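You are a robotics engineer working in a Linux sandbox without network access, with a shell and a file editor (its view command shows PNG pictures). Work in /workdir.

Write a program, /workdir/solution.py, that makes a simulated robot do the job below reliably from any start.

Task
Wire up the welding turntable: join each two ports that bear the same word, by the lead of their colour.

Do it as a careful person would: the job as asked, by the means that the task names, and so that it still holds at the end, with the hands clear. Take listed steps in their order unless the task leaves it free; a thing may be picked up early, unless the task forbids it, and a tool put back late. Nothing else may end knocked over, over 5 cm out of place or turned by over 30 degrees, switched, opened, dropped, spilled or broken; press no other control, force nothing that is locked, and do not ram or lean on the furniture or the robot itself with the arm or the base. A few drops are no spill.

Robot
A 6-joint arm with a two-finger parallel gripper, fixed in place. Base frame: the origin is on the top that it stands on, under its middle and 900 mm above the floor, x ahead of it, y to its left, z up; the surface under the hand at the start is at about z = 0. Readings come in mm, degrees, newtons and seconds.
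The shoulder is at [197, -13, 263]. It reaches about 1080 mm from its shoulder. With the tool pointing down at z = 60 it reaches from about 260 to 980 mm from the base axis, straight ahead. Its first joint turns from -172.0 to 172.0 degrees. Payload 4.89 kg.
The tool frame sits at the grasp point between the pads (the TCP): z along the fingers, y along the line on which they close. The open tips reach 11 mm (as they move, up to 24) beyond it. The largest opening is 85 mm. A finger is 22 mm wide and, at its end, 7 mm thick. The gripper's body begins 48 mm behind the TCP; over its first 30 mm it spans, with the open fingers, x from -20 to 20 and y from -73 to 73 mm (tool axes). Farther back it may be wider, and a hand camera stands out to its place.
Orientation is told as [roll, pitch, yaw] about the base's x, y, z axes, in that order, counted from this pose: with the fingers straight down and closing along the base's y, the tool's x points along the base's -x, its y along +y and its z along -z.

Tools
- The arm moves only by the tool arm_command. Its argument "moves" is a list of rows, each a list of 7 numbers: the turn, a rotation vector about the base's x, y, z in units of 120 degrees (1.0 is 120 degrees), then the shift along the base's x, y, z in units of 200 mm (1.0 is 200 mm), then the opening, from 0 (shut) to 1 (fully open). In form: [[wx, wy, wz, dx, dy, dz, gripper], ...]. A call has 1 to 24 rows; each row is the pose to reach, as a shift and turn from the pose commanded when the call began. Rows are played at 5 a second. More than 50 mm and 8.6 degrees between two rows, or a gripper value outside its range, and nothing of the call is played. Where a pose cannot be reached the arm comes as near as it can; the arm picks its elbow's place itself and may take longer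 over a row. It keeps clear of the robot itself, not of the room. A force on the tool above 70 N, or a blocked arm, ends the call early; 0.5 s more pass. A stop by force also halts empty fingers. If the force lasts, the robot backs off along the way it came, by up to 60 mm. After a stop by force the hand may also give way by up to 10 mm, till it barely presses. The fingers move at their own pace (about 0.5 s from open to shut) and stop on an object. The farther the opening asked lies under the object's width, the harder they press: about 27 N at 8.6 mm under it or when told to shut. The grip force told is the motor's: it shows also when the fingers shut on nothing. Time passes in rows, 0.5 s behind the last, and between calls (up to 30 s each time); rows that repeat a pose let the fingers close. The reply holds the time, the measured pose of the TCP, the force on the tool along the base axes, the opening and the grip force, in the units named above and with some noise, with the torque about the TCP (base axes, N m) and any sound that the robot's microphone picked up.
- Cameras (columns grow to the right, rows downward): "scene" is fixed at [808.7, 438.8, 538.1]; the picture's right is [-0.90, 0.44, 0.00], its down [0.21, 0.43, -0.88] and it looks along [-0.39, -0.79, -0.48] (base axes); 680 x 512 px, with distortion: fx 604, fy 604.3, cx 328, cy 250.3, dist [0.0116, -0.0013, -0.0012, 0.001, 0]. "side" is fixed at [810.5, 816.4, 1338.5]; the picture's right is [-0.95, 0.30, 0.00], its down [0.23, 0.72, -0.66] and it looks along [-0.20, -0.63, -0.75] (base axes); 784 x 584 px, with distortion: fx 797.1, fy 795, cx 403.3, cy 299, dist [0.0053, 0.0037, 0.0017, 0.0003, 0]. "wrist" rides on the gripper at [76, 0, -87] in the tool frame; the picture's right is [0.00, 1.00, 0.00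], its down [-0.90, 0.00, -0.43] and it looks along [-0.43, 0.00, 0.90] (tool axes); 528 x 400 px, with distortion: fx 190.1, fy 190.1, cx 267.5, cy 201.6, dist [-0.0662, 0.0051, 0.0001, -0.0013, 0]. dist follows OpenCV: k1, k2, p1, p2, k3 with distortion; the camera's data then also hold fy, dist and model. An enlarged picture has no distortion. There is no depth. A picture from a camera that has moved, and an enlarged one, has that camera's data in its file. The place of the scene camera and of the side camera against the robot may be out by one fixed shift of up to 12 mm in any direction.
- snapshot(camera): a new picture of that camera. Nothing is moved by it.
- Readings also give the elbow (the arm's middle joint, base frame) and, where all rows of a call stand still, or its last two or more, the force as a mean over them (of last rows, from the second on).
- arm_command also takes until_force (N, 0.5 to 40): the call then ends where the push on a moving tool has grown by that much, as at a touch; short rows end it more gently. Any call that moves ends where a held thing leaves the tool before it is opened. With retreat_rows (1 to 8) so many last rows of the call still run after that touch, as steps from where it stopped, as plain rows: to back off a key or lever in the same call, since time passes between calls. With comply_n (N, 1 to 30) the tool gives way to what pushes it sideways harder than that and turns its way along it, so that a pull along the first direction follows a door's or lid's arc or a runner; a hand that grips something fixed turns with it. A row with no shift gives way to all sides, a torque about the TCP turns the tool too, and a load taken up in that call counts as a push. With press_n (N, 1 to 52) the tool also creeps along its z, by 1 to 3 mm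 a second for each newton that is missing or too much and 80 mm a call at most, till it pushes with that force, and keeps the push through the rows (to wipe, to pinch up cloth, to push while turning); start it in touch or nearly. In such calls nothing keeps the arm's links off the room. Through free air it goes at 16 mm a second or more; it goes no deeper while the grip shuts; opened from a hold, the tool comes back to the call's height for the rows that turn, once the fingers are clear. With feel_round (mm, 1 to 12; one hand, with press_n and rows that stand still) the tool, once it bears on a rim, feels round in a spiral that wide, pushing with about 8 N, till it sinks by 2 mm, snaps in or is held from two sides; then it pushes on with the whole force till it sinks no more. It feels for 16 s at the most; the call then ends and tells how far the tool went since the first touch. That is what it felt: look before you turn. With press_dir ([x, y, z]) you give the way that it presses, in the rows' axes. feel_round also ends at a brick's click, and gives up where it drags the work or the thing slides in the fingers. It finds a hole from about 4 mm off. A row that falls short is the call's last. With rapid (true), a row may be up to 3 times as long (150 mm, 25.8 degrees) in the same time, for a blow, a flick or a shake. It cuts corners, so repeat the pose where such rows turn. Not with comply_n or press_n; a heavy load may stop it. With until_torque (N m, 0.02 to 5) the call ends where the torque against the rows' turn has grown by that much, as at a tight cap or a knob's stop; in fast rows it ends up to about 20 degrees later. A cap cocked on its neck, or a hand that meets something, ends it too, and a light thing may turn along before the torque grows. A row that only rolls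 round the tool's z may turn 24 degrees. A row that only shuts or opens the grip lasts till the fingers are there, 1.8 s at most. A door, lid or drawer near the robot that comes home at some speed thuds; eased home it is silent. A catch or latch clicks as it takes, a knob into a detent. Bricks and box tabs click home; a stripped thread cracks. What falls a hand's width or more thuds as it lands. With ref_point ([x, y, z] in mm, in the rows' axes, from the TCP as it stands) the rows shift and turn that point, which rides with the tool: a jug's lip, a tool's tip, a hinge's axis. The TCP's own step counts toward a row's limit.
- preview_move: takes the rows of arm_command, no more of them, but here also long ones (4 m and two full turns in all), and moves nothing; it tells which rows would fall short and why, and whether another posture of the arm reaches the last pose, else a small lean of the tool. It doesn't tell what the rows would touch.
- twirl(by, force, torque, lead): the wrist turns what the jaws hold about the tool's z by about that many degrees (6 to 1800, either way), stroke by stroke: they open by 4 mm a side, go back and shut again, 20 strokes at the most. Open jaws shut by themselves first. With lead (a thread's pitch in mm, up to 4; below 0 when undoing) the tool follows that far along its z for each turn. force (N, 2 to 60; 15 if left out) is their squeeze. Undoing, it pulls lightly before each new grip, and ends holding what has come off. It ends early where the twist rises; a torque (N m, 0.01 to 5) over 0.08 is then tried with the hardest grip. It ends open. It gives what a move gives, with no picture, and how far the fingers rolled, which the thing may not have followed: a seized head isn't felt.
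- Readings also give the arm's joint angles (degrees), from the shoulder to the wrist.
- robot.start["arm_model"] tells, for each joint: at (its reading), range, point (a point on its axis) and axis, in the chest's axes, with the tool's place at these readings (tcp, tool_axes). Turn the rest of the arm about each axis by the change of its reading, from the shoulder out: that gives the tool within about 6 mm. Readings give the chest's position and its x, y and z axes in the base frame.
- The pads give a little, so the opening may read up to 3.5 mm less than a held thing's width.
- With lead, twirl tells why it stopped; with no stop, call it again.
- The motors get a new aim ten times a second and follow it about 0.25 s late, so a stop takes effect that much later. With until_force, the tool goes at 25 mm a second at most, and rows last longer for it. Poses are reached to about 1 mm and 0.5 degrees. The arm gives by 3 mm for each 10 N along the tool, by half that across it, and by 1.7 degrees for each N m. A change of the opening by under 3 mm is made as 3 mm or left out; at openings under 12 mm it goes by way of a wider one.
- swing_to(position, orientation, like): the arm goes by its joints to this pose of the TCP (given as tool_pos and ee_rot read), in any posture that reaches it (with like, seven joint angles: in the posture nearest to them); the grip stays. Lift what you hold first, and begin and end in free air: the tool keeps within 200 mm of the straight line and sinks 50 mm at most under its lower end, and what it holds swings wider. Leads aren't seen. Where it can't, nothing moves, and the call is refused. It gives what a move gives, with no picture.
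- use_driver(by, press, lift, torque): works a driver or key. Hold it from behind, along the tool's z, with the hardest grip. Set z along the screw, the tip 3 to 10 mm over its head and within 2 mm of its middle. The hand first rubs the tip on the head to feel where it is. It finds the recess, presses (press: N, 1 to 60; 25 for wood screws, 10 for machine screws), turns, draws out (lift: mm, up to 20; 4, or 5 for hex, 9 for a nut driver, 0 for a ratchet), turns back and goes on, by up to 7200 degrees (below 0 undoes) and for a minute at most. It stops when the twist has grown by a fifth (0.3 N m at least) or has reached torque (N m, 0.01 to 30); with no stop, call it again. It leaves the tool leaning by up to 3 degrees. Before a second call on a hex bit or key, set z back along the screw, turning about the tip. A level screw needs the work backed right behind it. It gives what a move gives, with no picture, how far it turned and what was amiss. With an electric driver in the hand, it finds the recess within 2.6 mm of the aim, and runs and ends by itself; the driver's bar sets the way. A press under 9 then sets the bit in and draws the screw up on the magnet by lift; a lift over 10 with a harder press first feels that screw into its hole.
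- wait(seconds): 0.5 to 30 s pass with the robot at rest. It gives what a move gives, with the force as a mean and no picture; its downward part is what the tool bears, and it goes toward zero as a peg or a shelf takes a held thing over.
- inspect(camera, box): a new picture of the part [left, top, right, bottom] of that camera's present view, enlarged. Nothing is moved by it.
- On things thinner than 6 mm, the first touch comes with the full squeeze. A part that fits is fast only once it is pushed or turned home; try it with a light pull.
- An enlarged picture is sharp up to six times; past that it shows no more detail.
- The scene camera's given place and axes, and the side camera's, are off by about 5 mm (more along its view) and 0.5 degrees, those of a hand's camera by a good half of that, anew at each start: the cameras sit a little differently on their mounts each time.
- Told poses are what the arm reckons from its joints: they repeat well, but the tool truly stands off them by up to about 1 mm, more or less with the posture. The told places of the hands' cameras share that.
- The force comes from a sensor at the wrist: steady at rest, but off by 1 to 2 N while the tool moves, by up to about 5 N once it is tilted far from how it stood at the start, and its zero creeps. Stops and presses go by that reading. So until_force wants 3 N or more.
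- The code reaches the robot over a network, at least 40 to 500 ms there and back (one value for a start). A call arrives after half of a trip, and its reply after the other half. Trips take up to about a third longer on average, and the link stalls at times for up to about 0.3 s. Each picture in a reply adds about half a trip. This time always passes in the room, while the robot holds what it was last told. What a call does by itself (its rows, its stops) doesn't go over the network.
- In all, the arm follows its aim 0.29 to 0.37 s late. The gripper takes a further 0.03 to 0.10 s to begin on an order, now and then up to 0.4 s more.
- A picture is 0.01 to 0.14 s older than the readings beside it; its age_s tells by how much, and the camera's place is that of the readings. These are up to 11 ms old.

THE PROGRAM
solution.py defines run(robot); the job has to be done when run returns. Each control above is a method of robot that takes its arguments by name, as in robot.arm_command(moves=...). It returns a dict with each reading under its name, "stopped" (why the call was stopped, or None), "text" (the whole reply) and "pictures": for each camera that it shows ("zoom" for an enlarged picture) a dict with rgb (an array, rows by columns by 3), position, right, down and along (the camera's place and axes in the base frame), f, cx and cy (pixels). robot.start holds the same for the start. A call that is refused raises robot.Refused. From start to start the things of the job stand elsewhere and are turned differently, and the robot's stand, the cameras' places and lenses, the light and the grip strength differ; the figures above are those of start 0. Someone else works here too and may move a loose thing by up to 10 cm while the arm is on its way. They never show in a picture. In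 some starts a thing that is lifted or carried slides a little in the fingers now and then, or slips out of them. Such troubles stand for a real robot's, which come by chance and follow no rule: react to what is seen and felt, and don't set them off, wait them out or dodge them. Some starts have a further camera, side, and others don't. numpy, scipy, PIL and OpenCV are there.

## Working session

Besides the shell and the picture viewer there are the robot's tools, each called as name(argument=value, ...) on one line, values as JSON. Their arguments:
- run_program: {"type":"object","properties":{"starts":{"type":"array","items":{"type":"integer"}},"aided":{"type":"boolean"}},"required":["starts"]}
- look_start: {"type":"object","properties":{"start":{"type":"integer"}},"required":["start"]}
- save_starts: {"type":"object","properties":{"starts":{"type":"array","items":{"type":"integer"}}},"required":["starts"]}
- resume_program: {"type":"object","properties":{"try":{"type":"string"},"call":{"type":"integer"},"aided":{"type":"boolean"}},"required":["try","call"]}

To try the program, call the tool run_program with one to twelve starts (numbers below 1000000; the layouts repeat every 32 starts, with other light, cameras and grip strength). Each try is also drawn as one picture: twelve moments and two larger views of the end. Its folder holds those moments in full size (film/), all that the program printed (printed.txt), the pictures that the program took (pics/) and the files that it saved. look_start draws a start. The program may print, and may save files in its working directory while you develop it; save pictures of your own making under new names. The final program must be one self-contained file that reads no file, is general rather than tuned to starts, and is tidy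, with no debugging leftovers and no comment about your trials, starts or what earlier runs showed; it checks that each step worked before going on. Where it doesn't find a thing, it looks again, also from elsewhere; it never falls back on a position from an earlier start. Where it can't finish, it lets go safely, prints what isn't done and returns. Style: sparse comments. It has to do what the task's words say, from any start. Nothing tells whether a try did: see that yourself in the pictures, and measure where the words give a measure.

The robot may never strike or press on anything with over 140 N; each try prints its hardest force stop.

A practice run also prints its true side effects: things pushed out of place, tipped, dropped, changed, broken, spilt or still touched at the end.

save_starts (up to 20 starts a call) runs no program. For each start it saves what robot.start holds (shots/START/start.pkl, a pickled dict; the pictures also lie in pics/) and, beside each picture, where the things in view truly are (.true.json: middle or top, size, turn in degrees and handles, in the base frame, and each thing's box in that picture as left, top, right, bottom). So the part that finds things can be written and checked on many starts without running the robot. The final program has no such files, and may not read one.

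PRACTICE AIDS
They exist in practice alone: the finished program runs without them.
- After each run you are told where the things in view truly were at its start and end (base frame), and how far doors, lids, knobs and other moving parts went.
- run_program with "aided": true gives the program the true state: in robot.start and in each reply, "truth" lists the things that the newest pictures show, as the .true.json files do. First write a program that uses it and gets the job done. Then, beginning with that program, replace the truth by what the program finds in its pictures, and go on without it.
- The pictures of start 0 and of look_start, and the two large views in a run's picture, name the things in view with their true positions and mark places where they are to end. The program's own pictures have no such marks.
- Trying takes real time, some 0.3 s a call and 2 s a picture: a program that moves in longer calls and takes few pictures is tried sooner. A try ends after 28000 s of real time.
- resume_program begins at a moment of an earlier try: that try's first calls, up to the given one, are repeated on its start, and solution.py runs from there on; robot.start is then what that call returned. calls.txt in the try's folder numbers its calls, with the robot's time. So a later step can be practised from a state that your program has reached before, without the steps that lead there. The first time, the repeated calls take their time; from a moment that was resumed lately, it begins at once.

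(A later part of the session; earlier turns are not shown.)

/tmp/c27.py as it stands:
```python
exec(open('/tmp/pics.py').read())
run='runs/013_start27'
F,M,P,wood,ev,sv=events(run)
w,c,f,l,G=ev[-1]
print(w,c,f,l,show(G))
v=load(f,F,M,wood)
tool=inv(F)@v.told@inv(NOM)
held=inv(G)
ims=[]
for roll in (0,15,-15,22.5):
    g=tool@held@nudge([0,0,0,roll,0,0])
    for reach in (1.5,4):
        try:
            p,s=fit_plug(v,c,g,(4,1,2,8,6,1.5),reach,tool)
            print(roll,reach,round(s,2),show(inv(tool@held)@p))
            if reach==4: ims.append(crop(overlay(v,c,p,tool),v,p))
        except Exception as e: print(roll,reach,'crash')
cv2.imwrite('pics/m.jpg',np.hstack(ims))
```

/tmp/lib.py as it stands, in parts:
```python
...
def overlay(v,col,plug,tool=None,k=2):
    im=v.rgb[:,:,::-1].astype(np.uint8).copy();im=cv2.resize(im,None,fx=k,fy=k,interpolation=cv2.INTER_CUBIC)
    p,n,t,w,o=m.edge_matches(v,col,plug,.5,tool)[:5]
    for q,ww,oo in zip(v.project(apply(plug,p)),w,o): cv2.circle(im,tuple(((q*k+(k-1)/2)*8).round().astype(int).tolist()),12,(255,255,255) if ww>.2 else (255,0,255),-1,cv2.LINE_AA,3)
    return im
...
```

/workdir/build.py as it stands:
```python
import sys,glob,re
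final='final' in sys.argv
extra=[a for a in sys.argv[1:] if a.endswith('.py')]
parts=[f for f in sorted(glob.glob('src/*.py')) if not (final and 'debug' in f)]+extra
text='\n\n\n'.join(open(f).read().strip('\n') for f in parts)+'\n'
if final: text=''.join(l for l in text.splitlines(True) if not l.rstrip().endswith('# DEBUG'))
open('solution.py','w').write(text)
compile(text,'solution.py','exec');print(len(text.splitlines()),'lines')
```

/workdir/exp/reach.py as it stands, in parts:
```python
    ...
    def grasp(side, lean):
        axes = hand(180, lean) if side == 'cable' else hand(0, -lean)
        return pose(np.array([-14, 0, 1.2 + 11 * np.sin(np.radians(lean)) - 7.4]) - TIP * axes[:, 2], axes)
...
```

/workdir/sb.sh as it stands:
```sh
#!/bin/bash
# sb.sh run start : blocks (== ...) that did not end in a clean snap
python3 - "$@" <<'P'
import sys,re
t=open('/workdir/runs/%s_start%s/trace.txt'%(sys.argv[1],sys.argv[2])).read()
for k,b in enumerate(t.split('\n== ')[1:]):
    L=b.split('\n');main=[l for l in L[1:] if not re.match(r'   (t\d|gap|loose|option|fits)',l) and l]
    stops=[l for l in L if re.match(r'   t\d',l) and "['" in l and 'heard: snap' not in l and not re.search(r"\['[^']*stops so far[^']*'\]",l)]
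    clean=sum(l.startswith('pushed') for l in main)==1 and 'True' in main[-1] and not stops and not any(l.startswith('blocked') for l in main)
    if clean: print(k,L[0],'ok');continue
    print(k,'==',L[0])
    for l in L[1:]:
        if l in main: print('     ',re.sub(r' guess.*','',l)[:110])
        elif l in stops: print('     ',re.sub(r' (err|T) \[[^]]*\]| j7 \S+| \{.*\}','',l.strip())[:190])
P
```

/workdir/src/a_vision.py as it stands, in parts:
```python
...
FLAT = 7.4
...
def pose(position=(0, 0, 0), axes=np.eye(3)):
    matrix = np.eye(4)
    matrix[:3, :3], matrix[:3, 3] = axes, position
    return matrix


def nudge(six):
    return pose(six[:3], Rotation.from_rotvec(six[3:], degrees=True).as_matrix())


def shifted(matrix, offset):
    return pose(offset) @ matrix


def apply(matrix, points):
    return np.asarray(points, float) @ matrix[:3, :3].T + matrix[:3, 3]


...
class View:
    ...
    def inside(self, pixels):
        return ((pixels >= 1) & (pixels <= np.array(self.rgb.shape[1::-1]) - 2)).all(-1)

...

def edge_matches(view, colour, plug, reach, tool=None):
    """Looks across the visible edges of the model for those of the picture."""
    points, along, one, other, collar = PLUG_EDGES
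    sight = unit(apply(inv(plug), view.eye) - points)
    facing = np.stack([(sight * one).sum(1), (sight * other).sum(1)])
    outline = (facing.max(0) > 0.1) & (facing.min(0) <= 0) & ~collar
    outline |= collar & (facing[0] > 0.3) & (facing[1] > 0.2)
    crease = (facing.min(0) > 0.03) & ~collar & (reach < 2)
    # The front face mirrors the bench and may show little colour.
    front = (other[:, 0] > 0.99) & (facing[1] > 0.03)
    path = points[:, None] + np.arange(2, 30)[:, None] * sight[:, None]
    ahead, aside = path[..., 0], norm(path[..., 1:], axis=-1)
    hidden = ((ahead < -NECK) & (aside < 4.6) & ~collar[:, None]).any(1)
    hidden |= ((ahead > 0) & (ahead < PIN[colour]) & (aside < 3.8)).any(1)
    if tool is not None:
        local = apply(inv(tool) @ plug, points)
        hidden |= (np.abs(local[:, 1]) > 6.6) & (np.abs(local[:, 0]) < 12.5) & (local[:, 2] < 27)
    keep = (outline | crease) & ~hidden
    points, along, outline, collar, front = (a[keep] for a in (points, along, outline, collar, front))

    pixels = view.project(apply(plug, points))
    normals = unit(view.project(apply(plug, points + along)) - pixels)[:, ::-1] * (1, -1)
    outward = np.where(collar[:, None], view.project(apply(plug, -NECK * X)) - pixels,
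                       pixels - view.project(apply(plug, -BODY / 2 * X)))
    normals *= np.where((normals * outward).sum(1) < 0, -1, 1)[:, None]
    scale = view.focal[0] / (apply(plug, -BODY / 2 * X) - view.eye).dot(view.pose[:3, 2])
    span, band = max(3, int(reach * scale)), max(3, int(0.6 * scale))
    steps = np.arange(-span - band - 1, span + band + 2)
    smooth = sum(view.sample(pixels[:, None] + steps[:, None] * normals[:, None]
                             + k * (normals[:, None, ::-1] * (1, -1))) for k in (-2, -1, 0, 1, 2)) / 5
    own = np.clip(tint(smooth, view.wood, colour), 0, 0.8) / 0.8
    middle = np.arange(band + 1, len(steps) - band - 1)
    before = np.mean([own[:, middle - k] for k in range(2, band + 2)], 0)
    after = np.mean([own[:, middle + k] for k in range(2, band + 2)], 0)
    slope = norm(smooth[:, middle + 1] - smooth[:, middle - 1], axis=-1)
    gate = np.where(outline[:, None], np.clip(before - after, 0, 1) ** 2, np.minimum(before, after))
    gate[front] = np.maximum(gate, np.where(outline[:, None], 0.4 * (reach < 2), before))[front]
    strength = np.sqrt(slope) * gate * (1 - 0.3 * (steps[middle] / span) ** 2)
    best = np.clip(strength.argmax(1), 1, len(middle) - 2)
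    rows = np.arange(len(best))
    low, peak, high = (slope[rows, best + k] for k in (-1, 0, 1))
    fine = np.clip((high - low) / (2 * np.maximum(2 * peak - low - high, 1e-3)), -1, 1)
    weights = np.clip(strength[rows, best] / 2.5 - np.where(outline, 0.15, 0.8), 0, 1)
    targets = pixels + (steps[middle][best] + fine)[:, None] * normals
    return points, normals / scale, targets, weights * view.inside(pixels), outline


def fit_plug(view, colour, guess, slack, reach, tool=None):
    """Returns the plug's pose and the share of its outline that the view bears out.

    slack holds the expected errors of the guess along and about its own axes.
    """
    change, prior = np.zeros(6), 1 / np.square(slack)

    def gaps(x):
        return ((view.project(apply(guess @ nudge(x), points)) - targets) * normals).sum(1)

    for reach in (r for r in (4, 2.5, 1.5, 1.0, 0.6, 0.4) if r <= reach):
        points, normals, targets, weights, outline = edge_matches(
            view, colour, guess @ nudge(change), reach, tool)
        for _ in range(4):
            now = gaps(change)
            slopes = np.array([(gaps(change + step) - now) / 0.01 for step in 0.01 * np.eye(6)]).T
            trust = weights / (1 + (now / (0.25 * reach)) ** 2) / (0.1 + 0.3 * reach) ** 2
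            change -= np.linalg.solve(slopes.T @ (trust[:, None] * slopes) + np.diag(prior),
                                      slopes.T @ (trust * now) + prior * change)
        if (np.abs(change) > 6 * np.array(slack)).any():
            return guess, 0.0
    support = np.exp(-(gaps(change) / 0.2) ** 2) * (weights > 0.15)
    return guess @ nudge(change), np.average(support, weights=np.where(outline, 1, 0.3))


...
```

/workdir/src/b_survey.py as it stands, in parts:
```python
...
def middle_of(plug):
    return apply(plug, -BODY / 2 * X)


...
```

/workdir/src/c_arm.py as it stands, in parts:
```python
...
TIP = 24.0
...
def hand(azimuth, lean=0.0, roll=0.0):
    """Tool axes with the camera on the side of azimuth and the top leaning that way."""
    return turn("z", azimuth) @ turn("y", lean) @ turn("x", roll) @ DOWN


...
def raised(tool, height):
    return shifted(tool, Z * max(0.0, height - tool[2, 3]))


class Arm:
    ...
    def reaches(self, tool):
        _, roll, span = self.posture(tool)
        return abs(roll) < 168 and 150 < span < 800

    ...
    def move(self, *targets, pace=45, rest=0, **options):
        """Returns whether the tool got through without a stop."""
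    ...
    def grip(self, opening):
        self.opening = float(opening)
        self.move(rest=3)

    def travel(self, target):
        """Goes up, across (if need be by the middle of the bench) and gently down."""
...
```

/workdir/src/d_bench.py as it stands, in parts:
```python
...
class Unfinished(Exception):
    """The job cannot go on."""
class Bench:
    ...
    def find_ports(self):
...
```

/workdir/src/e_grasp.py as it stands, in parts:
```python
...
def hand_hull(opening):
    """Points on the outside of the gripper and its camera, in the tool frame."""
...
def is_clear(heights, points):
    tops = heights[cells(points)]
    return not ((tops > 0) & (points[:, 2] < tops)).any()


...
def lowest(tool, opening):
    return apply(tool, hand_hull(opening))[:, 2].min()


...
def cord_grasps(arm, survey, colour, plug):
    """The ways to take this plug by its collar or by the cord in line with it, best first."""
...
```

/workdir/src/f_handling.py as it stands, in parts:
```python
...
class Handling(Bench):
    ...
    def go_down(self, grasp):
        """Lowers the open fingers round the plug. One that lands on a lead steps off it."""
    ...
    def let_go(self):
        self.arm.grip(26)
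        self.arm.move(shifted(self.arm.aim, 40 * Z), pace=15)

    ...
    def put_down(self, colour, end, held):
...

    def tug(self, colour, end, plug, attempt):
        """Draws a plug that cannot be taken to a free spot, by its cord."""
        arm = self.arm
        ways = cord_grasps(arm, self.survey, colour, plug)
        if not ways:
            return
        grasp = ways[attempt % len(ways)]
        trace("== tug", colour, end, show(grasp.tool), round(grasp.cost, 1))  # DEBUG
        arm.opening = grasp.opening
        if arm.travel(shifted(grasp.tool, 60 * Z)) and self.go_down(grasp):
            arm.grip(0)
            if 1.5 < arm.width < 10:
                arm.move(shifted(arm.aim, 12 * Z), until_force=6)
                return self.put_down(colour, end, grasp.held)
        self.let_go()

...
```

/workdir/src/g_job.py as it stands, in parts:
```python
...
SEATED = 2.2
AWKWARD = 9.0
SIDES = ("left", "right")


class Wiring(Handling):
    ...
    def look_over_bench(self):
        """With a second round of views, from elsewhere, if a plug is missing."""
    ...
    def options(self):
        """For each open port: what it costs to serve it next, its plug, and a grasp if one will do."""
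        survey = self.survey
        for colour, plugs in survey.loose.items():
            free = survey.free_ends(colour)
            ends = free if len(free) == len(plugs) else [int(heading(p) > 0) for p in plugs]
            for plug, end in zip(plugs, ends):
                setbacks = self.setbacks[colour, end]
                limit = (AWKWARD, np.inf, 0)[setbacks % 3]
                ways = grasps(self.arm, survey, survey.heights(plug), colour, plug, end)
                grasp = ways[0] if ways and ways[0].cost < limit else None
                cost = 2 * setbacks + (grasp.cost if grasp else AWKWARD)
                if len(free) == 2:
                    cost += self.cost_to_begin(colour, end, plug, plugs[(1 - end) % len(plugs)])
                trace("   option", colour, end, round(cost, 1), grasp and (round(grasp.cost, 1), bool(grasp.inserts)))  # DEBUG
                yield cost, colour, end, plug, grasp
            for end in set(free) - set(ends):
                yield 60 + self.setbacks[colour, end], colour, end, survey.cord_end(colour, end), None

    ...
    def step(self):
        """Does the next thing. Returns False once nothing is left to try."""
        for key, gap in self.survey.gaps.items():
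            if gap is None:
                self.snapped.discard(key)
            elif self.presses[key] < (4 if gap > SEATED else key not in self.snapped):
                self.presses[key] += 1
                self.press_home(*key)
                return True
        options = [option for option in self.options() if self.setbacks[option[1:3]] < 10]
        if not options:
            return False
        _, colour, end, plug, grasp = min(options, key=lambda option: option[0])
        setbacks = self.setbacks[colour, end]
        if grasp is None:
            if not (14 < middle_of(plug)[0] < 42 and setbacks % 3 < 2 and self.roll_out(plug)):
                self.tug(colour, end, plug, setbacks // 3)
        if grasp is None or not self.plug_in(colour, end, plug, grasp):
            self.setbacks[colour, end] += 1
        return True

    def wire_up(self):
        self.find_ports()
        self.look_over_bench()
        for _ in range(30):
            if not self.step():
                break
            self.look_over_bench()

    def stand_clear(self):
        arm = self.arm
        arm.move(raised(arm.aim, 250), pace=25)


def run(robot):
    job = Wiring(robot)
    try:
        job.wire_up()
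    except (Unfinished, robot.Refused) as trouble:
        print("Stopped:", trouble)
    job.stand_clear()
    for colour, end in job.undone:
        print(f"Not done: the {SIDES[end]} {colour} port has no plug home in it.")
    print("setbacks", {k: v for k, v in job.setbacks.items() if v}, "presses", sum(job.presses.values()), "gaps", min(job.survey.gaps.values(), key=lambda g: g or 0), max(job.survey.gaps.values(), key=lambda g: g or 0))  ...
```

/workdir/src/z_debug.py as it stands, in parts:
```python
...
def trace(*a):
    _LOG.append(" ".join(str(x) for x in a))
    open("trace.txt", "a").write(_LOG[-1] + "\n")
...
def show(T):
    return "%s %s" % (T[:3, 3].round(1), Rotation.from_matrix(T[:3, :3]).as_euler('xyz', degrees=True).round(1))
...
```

View /workdir/pics/m.jpg

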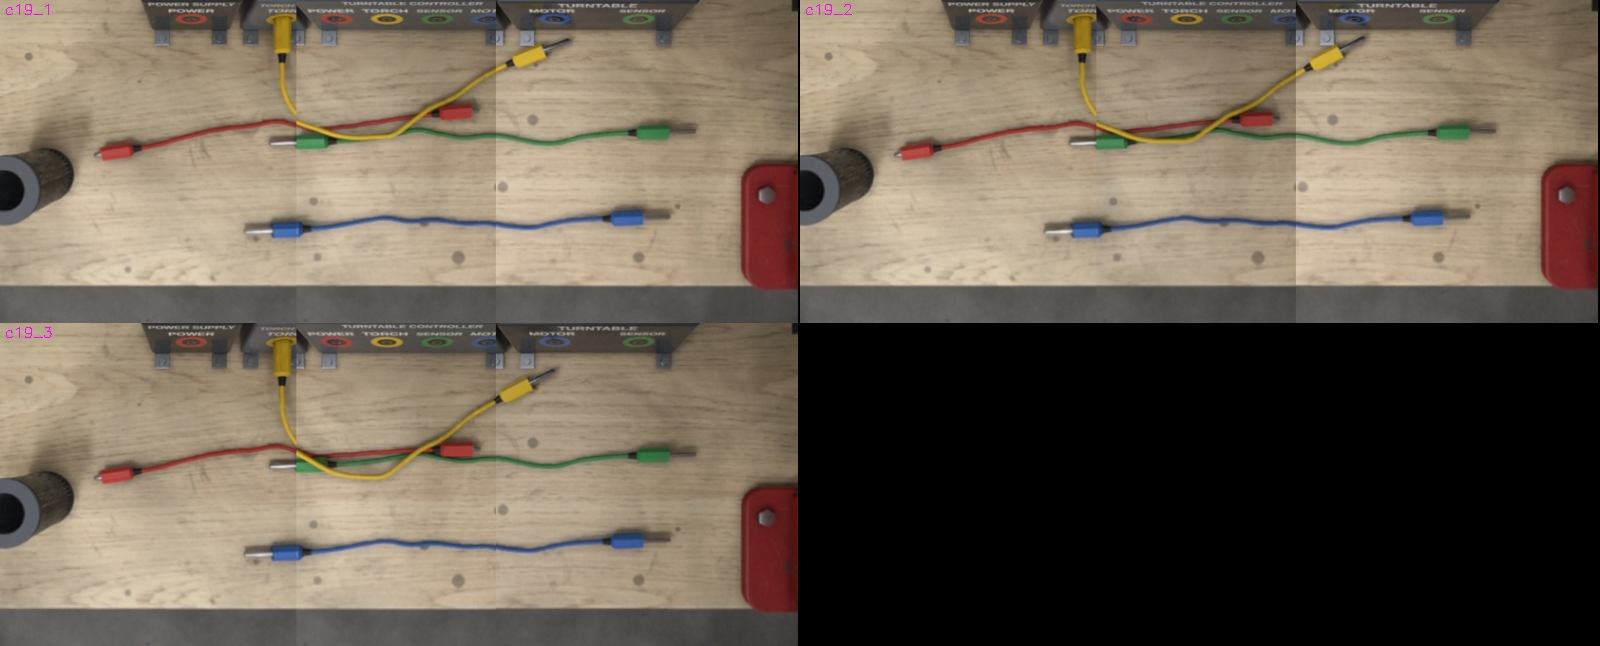

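```bash
cd /workdir && for r in "012 15" "012 18" "013 18"; do echo "#### $r"; ./sb.sh $r | cut -c1-150 | head -40; done
```

```text
#### 012 15
0 == roll [  9.5 260.    7.4] [ 0.  0. 92.] 0 22
      t84 [ 24.  245.   31.1] az0 [ 0. 22.] F [ 0.8 -0.4  0.8] w 0.0 ['stopped in row 5: the force on the tool changed by as much as was asked; the co
1 == roll [  9.4 259.    7.4] [ 0.  0. 96.] 0 22
      t121 [ 24.  244.   31.1] az0 [ 0. 22.] F [ 0.6 -0.5  0.7] w 0.0 ['stopped in row 5: the force on the tool changed by as much as was asked; the c
2 == roll [  9.4 259.    7.4] [ 0.  0. 96.] 0 22
      t158 [ 24.  244.   31.1] az0 [ 0. 22.] F [ 0.8 -0.6  0.6] w 0.0 ['stopped in row 5: the force on the tool changed by as much as was asked; the c
3 == roll [ 10.4 260.    7.4] [ 0.  0. 96.] 0 22
      t194 [ 24.  245.   31.1] az0 [ 0. 22.] F [ 0.7 -0.6  0.8] w 0.0 ['stopped in row 5: the force on the tool changed by as much as was asked; the c
4 == roll [ 10.4 260.    7.4] [ 0.  0. 96.] 0 22
      t231 [ 24.  245.   31.1] az0 [ 0. 22.] F [ 0.5 -0.4  0. ] w 0.0 ['stopped in row 5: the force on the tool changed by as much as was asked; the c
#### 012 18
0 == roll [  17.5 -124.     7.4] [  0.   0. -92.] 0 10
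      t75 [  19.2 -109.    32.4] az0 [ 0. 10.] F [-0.4  0.2  1.2] w 0.0 ['stopped in row 5: the force on the tool changed by as much as was asked; the
1 == roll [  26.5 -124.     7.4] [  0.   0. -92.] 0 10
      t109 [  23.2 -109.    32.4] az0 [ 0. 10.] F [-0.2  0.1  1.4] w 0.0 ['stopped in row 4: the force on the tool changed by as much as was asked; th
#### 013 18
0 take yellow 0 ok
1 take yellow 1 ok
2 == roll [  15.4 -124.     7.4] [  0.   0. -96.] 0 10
      t191 [  19.2 -109.    32.4] az0 [ 0. 10.] F [-0.3  0.4  1.7] w 0.0 ['stopped in row 5: the force on the tool changed by as much as was asked; th
3 == take green 1
      lying [ 60.8 264.7   6.6] [-0.3 -0.1 86.2] 0.75
      grasp [-21.3  -4.7  21.7] [167.5   7.8 178.3] 23 False 4.6 0
      held [-1.  -0.5 -0.6] [-12.6  -0.   -1. ] 0.75
      put down [105.  233.7  77.2] [ 0.  0. 90.]
4 take green 1 ok
5 == take green 0
      lying [ 65.1 -84.2   6.5] [  -0.3    0.1 -126. ] 0.68
      grasp [-27.   -0.1  18. ] [179.7   0.  180. ] 29 False 9.6 0
      t335 [ 81.  -62.4  25.4] az54 [ 0. -0.] F [-1.7  0.1  3.4] w 29.0 ['stopped in row 3: the force on the tool changed by as much as was asked; the
      blocked 3.2 [-0.1  -0.01  0.  ] [-10.4   7.8   0. ]
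      t338 [ 70.4 -54.7  25.4] az54 [ 0. -0.] F [0.3 0.5 3.2] w 28.7 ['stopped in row 2: the force on the tool changed by as much as was asked; the co
      blocked 2.9 [-0.07 -0.02 -0.01] [-10.4   7.8   0. ]
6 == tug green 0 [ 78.1 -38.5  24.6] [-180.    0. -128.] 0.1
      put down [90.  -0.1 19.5] [  0.   0. -90.]
7 take green 0 ok
8 take red 0 ok
9 take red 1 ok
10 take blue 1 ok
11 take blue 0 ok
```

```bash
cd /workdir && ls runs/013_start1; cat runs/013_start1/printed.txt | tail -5; cat runs/013_start*/trace.txt runs/011_start*/trace.txt | grep -oE "\['.*" | sed -E "s/[0-9]+/N/g" | sort | uniq -c | sort -rn | head -20 | cut -c1-220; grep -h "^held" runs/013_start*/trace.txt | awk '{print $NF}' | sort -n | head -12 | tr '\n' ' '; echo; grep -h "^lying" runs/013_start*/trace.txt | sed -E 's/.*\] ([0-9.]+) guess.*/\1/' | sort -n | head -12 | tr '\n' ' '
```

```text
calls.txt
film
film.png
pics
printed.txt
solution.py
trace.txt
setbacks {} presses 0 gaps -1.25 -0.25
    190 ['stops so far: N, the hardest at N N']
    133 ['heard: snap']
     22 ['stopped in row N: the force on the tool changed by as much as was asked; the commanded pose now lies on the ro']
      7 ['heard: snap', 'stops so far: N, the hardest at N N']
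      1 ['stops so far: N, the hardest at N N', 'stopped in row N: the force on the tool passed its limit at N N (the readings are from after the stop); the c']
      1 ['stops so far: N, the hardest at N N', 'stopped in row N: the force on the tool changed by as much as was asked; the commanded pose now lies on the ro']
      1 ['heard: pop']
0.57 0.61 0.69 0.7 0.7 0.7 0.71 0.72 0.72 0.72 0.72 0.72 
0.68 0.71 0.72 0.74 0.75 0.79 0.79 0.79 0.8 0.81 0.83 0.83 
```

```bash
cd /workdir && for s in 1 2 4 7 10 11 22 24 25 27; do echo "#### $s"; ./sb.sh 013 $s | grep -v " ok$" | cut -c1-130; done
```

```text
#### 1
#### 2
6 == take red 0
      lying [177.3 -85.3   6.8] [  0.5  -0.2 -95.9] 0.89
      grasp [-21.3   0.2  18.7] [-179.5    8.  -179.9] 29 True 1.6 0
      t463 [179.5 -64.   26.1] az84 [-0.  8.] F [-0.8  0.4  1.8] w 28.8 ['stopped in row 3: the force on the tool changed by as mu
      blocked 3.4 [0.035 0.064 0.   ] [13.  -1.3  0. ]
      held [-2.4  0.1  0.6] [-0.9  0.2  0.5] 0.8
      held [-0.2 -0.   0.3] [-0.2 -1.7 -0.2] 0.79
      pushed red True -0.9
#### 4
#### 7
#### 10
1 == tug yellow 1 [127.5  56.2  24.6] [180.    0.  104.8] 2.7
      put down [150.   31.9  19.4] [ 0.  0. 75.]
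4 == take green 0
      lying [118.6 -43.9   6.4] [   0.3   -0.  -111. ] 0.86
      grasp [-27.    0.1  18. ] [-179.7    0.   180. ] 29 False 3.8 0
      held [ 0.3  0.1 -0.4] [ 1.2 -0.4 -0.1] 0.7
      put down [120.   15.9  77.6] [  0.   0. -90.]
#### 11
#### 22
2 == take green 0
      lying [  49.5 -197.9    7.8] [  0.1   0.  -86.5] 0.9
      grasp [-15.    6.   20.9] [-163.9    0.  -180. ] 23 False 4.4 0
      t222 [  54.6 -182.6   98.9] az93 [16. -0.] F [ 0.9  0.6 -4.9] w 16.0 ['stopped in row 2: the force on the tool changed by as
      held [-0.1 -0.   0.9] [-27.5  -0.5   0. ] 0.7
      put down [  90.  -242.4   42.9] [  0.   0. -90.]
#### 24
2 == take green 1
      lying [ 44.2 102.4   7.2] [ 0.2 -0.2 86.8] 0.86
      grasp [-15.   -6.   21.3] [164.2   0.  180. ] 23 False 4.6 0
      held [-0.4 -0.1 -0.4] [-13.4  -0.1  -0. ] 0.78
      put down [90.  87.1 77.6] [ 0.  0. 75.]
4 == tug green 0 [133.5  -4.8  24.6] [-180.    0. -104.] 0.1
      put down [105.   25.4  19.6] [   0.    0. -105.]
      t326 [116.9  69.9  24.9] az-105 [0. 0.] F [ 0.1 -0.4  0.6] w 7.6 ['stopped in row 1: the force on the tool changed by as muc
#### 25
3 == take green 0
      lying [138.9 -47.9   6.9] [   0.3   -0.  -102.5] 0.74
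      grasp [-27.    0.1  22.8] [-179.7    0.   180. ] 23 False 8.5 0
      held [ 0.2 -0.1 -0. ] [ 0.8 -0.2 -0.1] 0.57
      put down [120.  27.  78.] [  0.   0. -90.]
6 == take red 1
      lying [185.1  54.6   7.8] [29.1  0.2 93. ] 0.91
      grasp [-21.3   8.8  15.9] [150.7  -7.    3.9] 29 True 0.2 0
      held [-6.1  0.  -0.1] [-0.8 -0.5 -0.5] 0.8
      put down [150.   18.3  78. ] [ 0.  0. 90.]
      t467 [150.2   3.3  26.1] az91 [ 0. -7.] F [ 0.4 -0.2  2. ] w 14.9 ['stopped in row 2: the force on the tool changed by as mu
#### 27
1 == take red 1
      lying [25.  47.8  7.3] [  9.1  -0.1 126.7] 0.86
      grasp [-21.3  -2.7  22.7] [173.1   7.9 179. ] 20 False 8.1 0
      t134 [42.8 34.4 29.3] az-54 [-16.   8.] F [-0.4 -0.   2.1] w 19.6 ['stopped in row 3: the force on the tool changed by as mu
      blocked 3.7 [-0.071  0.028  0.03 ] [10.4  7.8 -0. ]
      t137 [53.2 42.2 29.3] az-54 [-16.   8.] F [-0.8 -0.5  1.7] w 19.6 ['stopped in row 2: the force on the tool changed by as mu
      blocked 3.1 [-0.085 -0.028  0.02 ] [10.4  7.8 -0. ]
2 == take red 1
      lying [33.6 55.   6.8] [  0.6   0.3 122.3] 0.92
      grasp [-21.3  -4.3  21.1] [168.5   7.8 178.4] 20 True 6.4 0
      t176 [48.8 39.4 28.5] az-59 [-12.   8.] F [-0.2  0.2  1.6] w 19.6 ['stopped in row 3: the force on the tool changed by as mu
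      blocked 3.7 [ 0.021 -0.092 -0.02 ] [-10.4  -6.5   0. ]
      t179 [37.8 32.5 28.5] az-59 [-12.   8.] F [ 0.4 -0.3 -0.1] w 19.6 ['stopped in row 2: the force on the tool changed by as mu
      held [-1.9 -0.2 -0.8] [-1.1  1.3 -0.4] 0.81
      held [ 0. -0. -0.] [-1.2 -0.1 -0.1] 0.79
      pushed red True -0.4
4 == tug yellow 0 [  64.4 -198.5   24.6] [180.   0.  32.] 0.1
      put down [  90.  -283.    19.5] [   0.    0. -105.]
5 == take yellow 0
      lying [  85.7 -280.9    7.3] [  26.2    0.1 -110.3] 0.79
      grasp [-23.1   8.6  17.4] [-152.2   18.8 -170.4] 23 True 2.0 0
```

```bash
cd /workdir && cp -r src src_v2 && python3 - <<'E'
import re
def sub(f,a,b):
    t=open(f).read();assert t.count(a)==1,(f,a,t.count(a));open(f,'w').write(t.replace(a,b))
f='src/a_vision.py'
sub(f,'''def edge_matches(view, colour, plug, reach, tool=None):
    """Looks across the visible edges of the model for those of the picture."""
    points, along''','''def visible_edges(view, colour, plug, with_creases, tool):
    """The edge points in sight: place, direction, and flags for outline, collar and front."""
    points, along''')
sub(f,"& ~collar & (reach < 2)\n    # The front face mirrors the bench and may show little colour.\n","& ~collar & with_creases\n")
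sub(f,'''    points, along, outline, collar, front = (a[keep] for a in (points, along, outline, collar, front))

    pixels''','''    return [part[keep] for part in (points, along, outline, collar, front)]


def edge_matches(view, colour, plug, edges, reach):
    """Looks across the model's edges for those of the picture."""
    points, along, outline, collar, front = edges
    pixels''')
sub(f,"    gate[front] = np.maximum(","    # The front face mirrors the bench and may show little colour.\n    gate[front] = np.maximum(")
sub(f,'''    return points, normals / scale, targets, weights * view.inside(pixels), outline
''','''    return normals / scale, targets, weights * view.inside(pixels)
''')
sub(f,'''        points, normals, targets, weights, outline = edge_matches(
            view, colour, guess @ nudge(change), reach, tool)
''','''        plug = guess @ nudge(change)
        edges = visible_edges(view, colour, plug, reach < 2, tool)
        points, _, outline, _, _ = edges
        if len(points) < 12:
            return guess, 0.0
        normals, targets, weights = edge_matches(view, colour, plug, edges, reach)
''')
f='src/f_handling.py'
t=open(f).read();i=t.index('    def tug(')
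open(f,'w').write(t[:i]+'''    def tug(self, colour, end, grasp):
        """Draws a plug to a free spot by its cord."""
        arm = self.arm
        trace("== tug", colour, end, show(grasp.tool), round(grasp.cost, 1))  # DEBUG
        arm.opening = grasp.opening
        if arm.travel(shifted(grasp.tool, 60 * Z)) and self.go_down(grasp):
            arm.grip(0)
            if 1.5 < arm.width < 10:
                arm.move(shifted(arm.aim, 12 * Z), until_force=6)
                self.put_down(colour, end, grasp.held)
                return
        self.let_go()

    def roll_out(self, plug):
        """Rolls a plug away from the panel under the shut fingers. Returns whether it was tried."""
        arm, middle = self.arm, middle_of(plug)
        tip = np.array([max(15, middle[0] - 8), middle[1], middle[2] + FLAT + 8])
        for azimuth, lean in ((0, 10), (180, -10), (0, 22), (180, -22)):
            axes = hand(azimuth, lean)
            tool = pose(tip - TIP * axes[:, 2], axes)
            if arm.reaches(tool) and is_clear(self.survey.fixed, apply(tool, hand_hull(0))):
                trace("== roll", show(plug), azimuth, lean)  # DEBUG
                arm.opening = 0
                if arm.travel(tool):
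                    arm.move(shifted(tool, -14 * Z), pace=3, until_force=4)
                    run = middle[0] - tip[0] + 10
                    stroke = (2 * run, 0, -run * np.tan(np.radians(abs(lean))))
                    pressed = shifted(arm.aim, -1.5 * Z)
                    arm.move(pressed, shifted(pressed, stroke), pace=3, until_force=10)
                arm.move(shifted(arm.aim, 40 * Z), pace=15)
                return True
        return False

    def draw_out(self, colour, end, plug, attempt):
        """Shifts a plug that cannot be taken where it lies."""
        ways = cord_grasps(self.arm, self.survey, colour, plug)
        handy = ways and ways[0].cost < 6 and attempt % 3 != 1
        if not handy and 14 < middle_of(plug)[0] < 42 and attempt % 3 < 2 and self.roll_out(plug):
            return
        if ways:
            self.tug(colour, end, ways[attempt // 3 % len(ways)])

    def release(self):
        """Lowers whatever may still be held till it touches, and opens."""
        arm = self.arm
        if arm.opening == 0 and arm.width > 1.5:
            arm.move(shifted(arm.aim, (2 - lowest(arm.aim, arm.width)) * Z), until_force=4)
            self.let_go()
''')
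f='src/g_job.py'
sub(f,'''            if not (14 < middle_of(plug)[0] < 42 and setbacks % 3 < 2 and self.roll_out(plug)):
                self.tug(colour, end, plug, setbacks // 3)
''','''            self.draw_out(colour, end, plug, self.setbacks[colour, end])
''')
sub(f,"        setbacks = self.setbacks[colour, end]\n        if grasp is None:","        if grasp is None:")
t=open(f).read();i=t.index('    def wire_up(');j=t.index('    for colour, end in job.undone:')
open(f,'w').write(t[:i]+'''    def wire_up(self):
        self.find_ports()
        faults = 0
        for left in range(STEPS, -1, -1):
            try:
                self.look_over_bench()
                if not left or not self.step():
                    return
            except (self.robot.Refused, ValueError, IndexError, cv2.error) as fault:
                print("A step failed:", fault)
                self.release()
                faults += 1
                if faults == 4:
                    raise Unfinished("too many steps failed") from fault

    def stand_clear(self):
        self.release()
        self.arm.move(raised(self.arm.aim, 250), pace=25)


def run(robot):
    job = Wiring(robot)
    try:
        job.wire_up()
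    except (Unfinished, robot.Refused) as trouble:
        print("Stopped:", trouble)
    job.stand_clear()
'''+t[j:])
sub(f,'AWKWARD = 9.0\n','AWKWARD = 9.0\nSTEPS = 45\n')
E
sed -i 's/p,n,t,w,o=m.edge_matches(v,col,plug,.5,tool)\[:5\]/E=m.visible_edges(v,col,plug,True,tool);p=E[0];o=E[2];w=m.edge_matches(v,col,plug,E,.5)[2]/' /tmp/lib.py; python3 /tmp/c27.py | tail -3; python3 build.py
```

```text
-15 4 0.66 [ 0.4 -0.1 -0.4] [-18.5  -0.1  -0.3]
22.5 1.5 0.66 [ 0.4 -0.1 -0.4] [26.5 -0.1 -0.3]
22.5 4 0.66 [ 0.4 -0.1 -0.4] [26.5 -0.1 -0.3]
1318 lines
```

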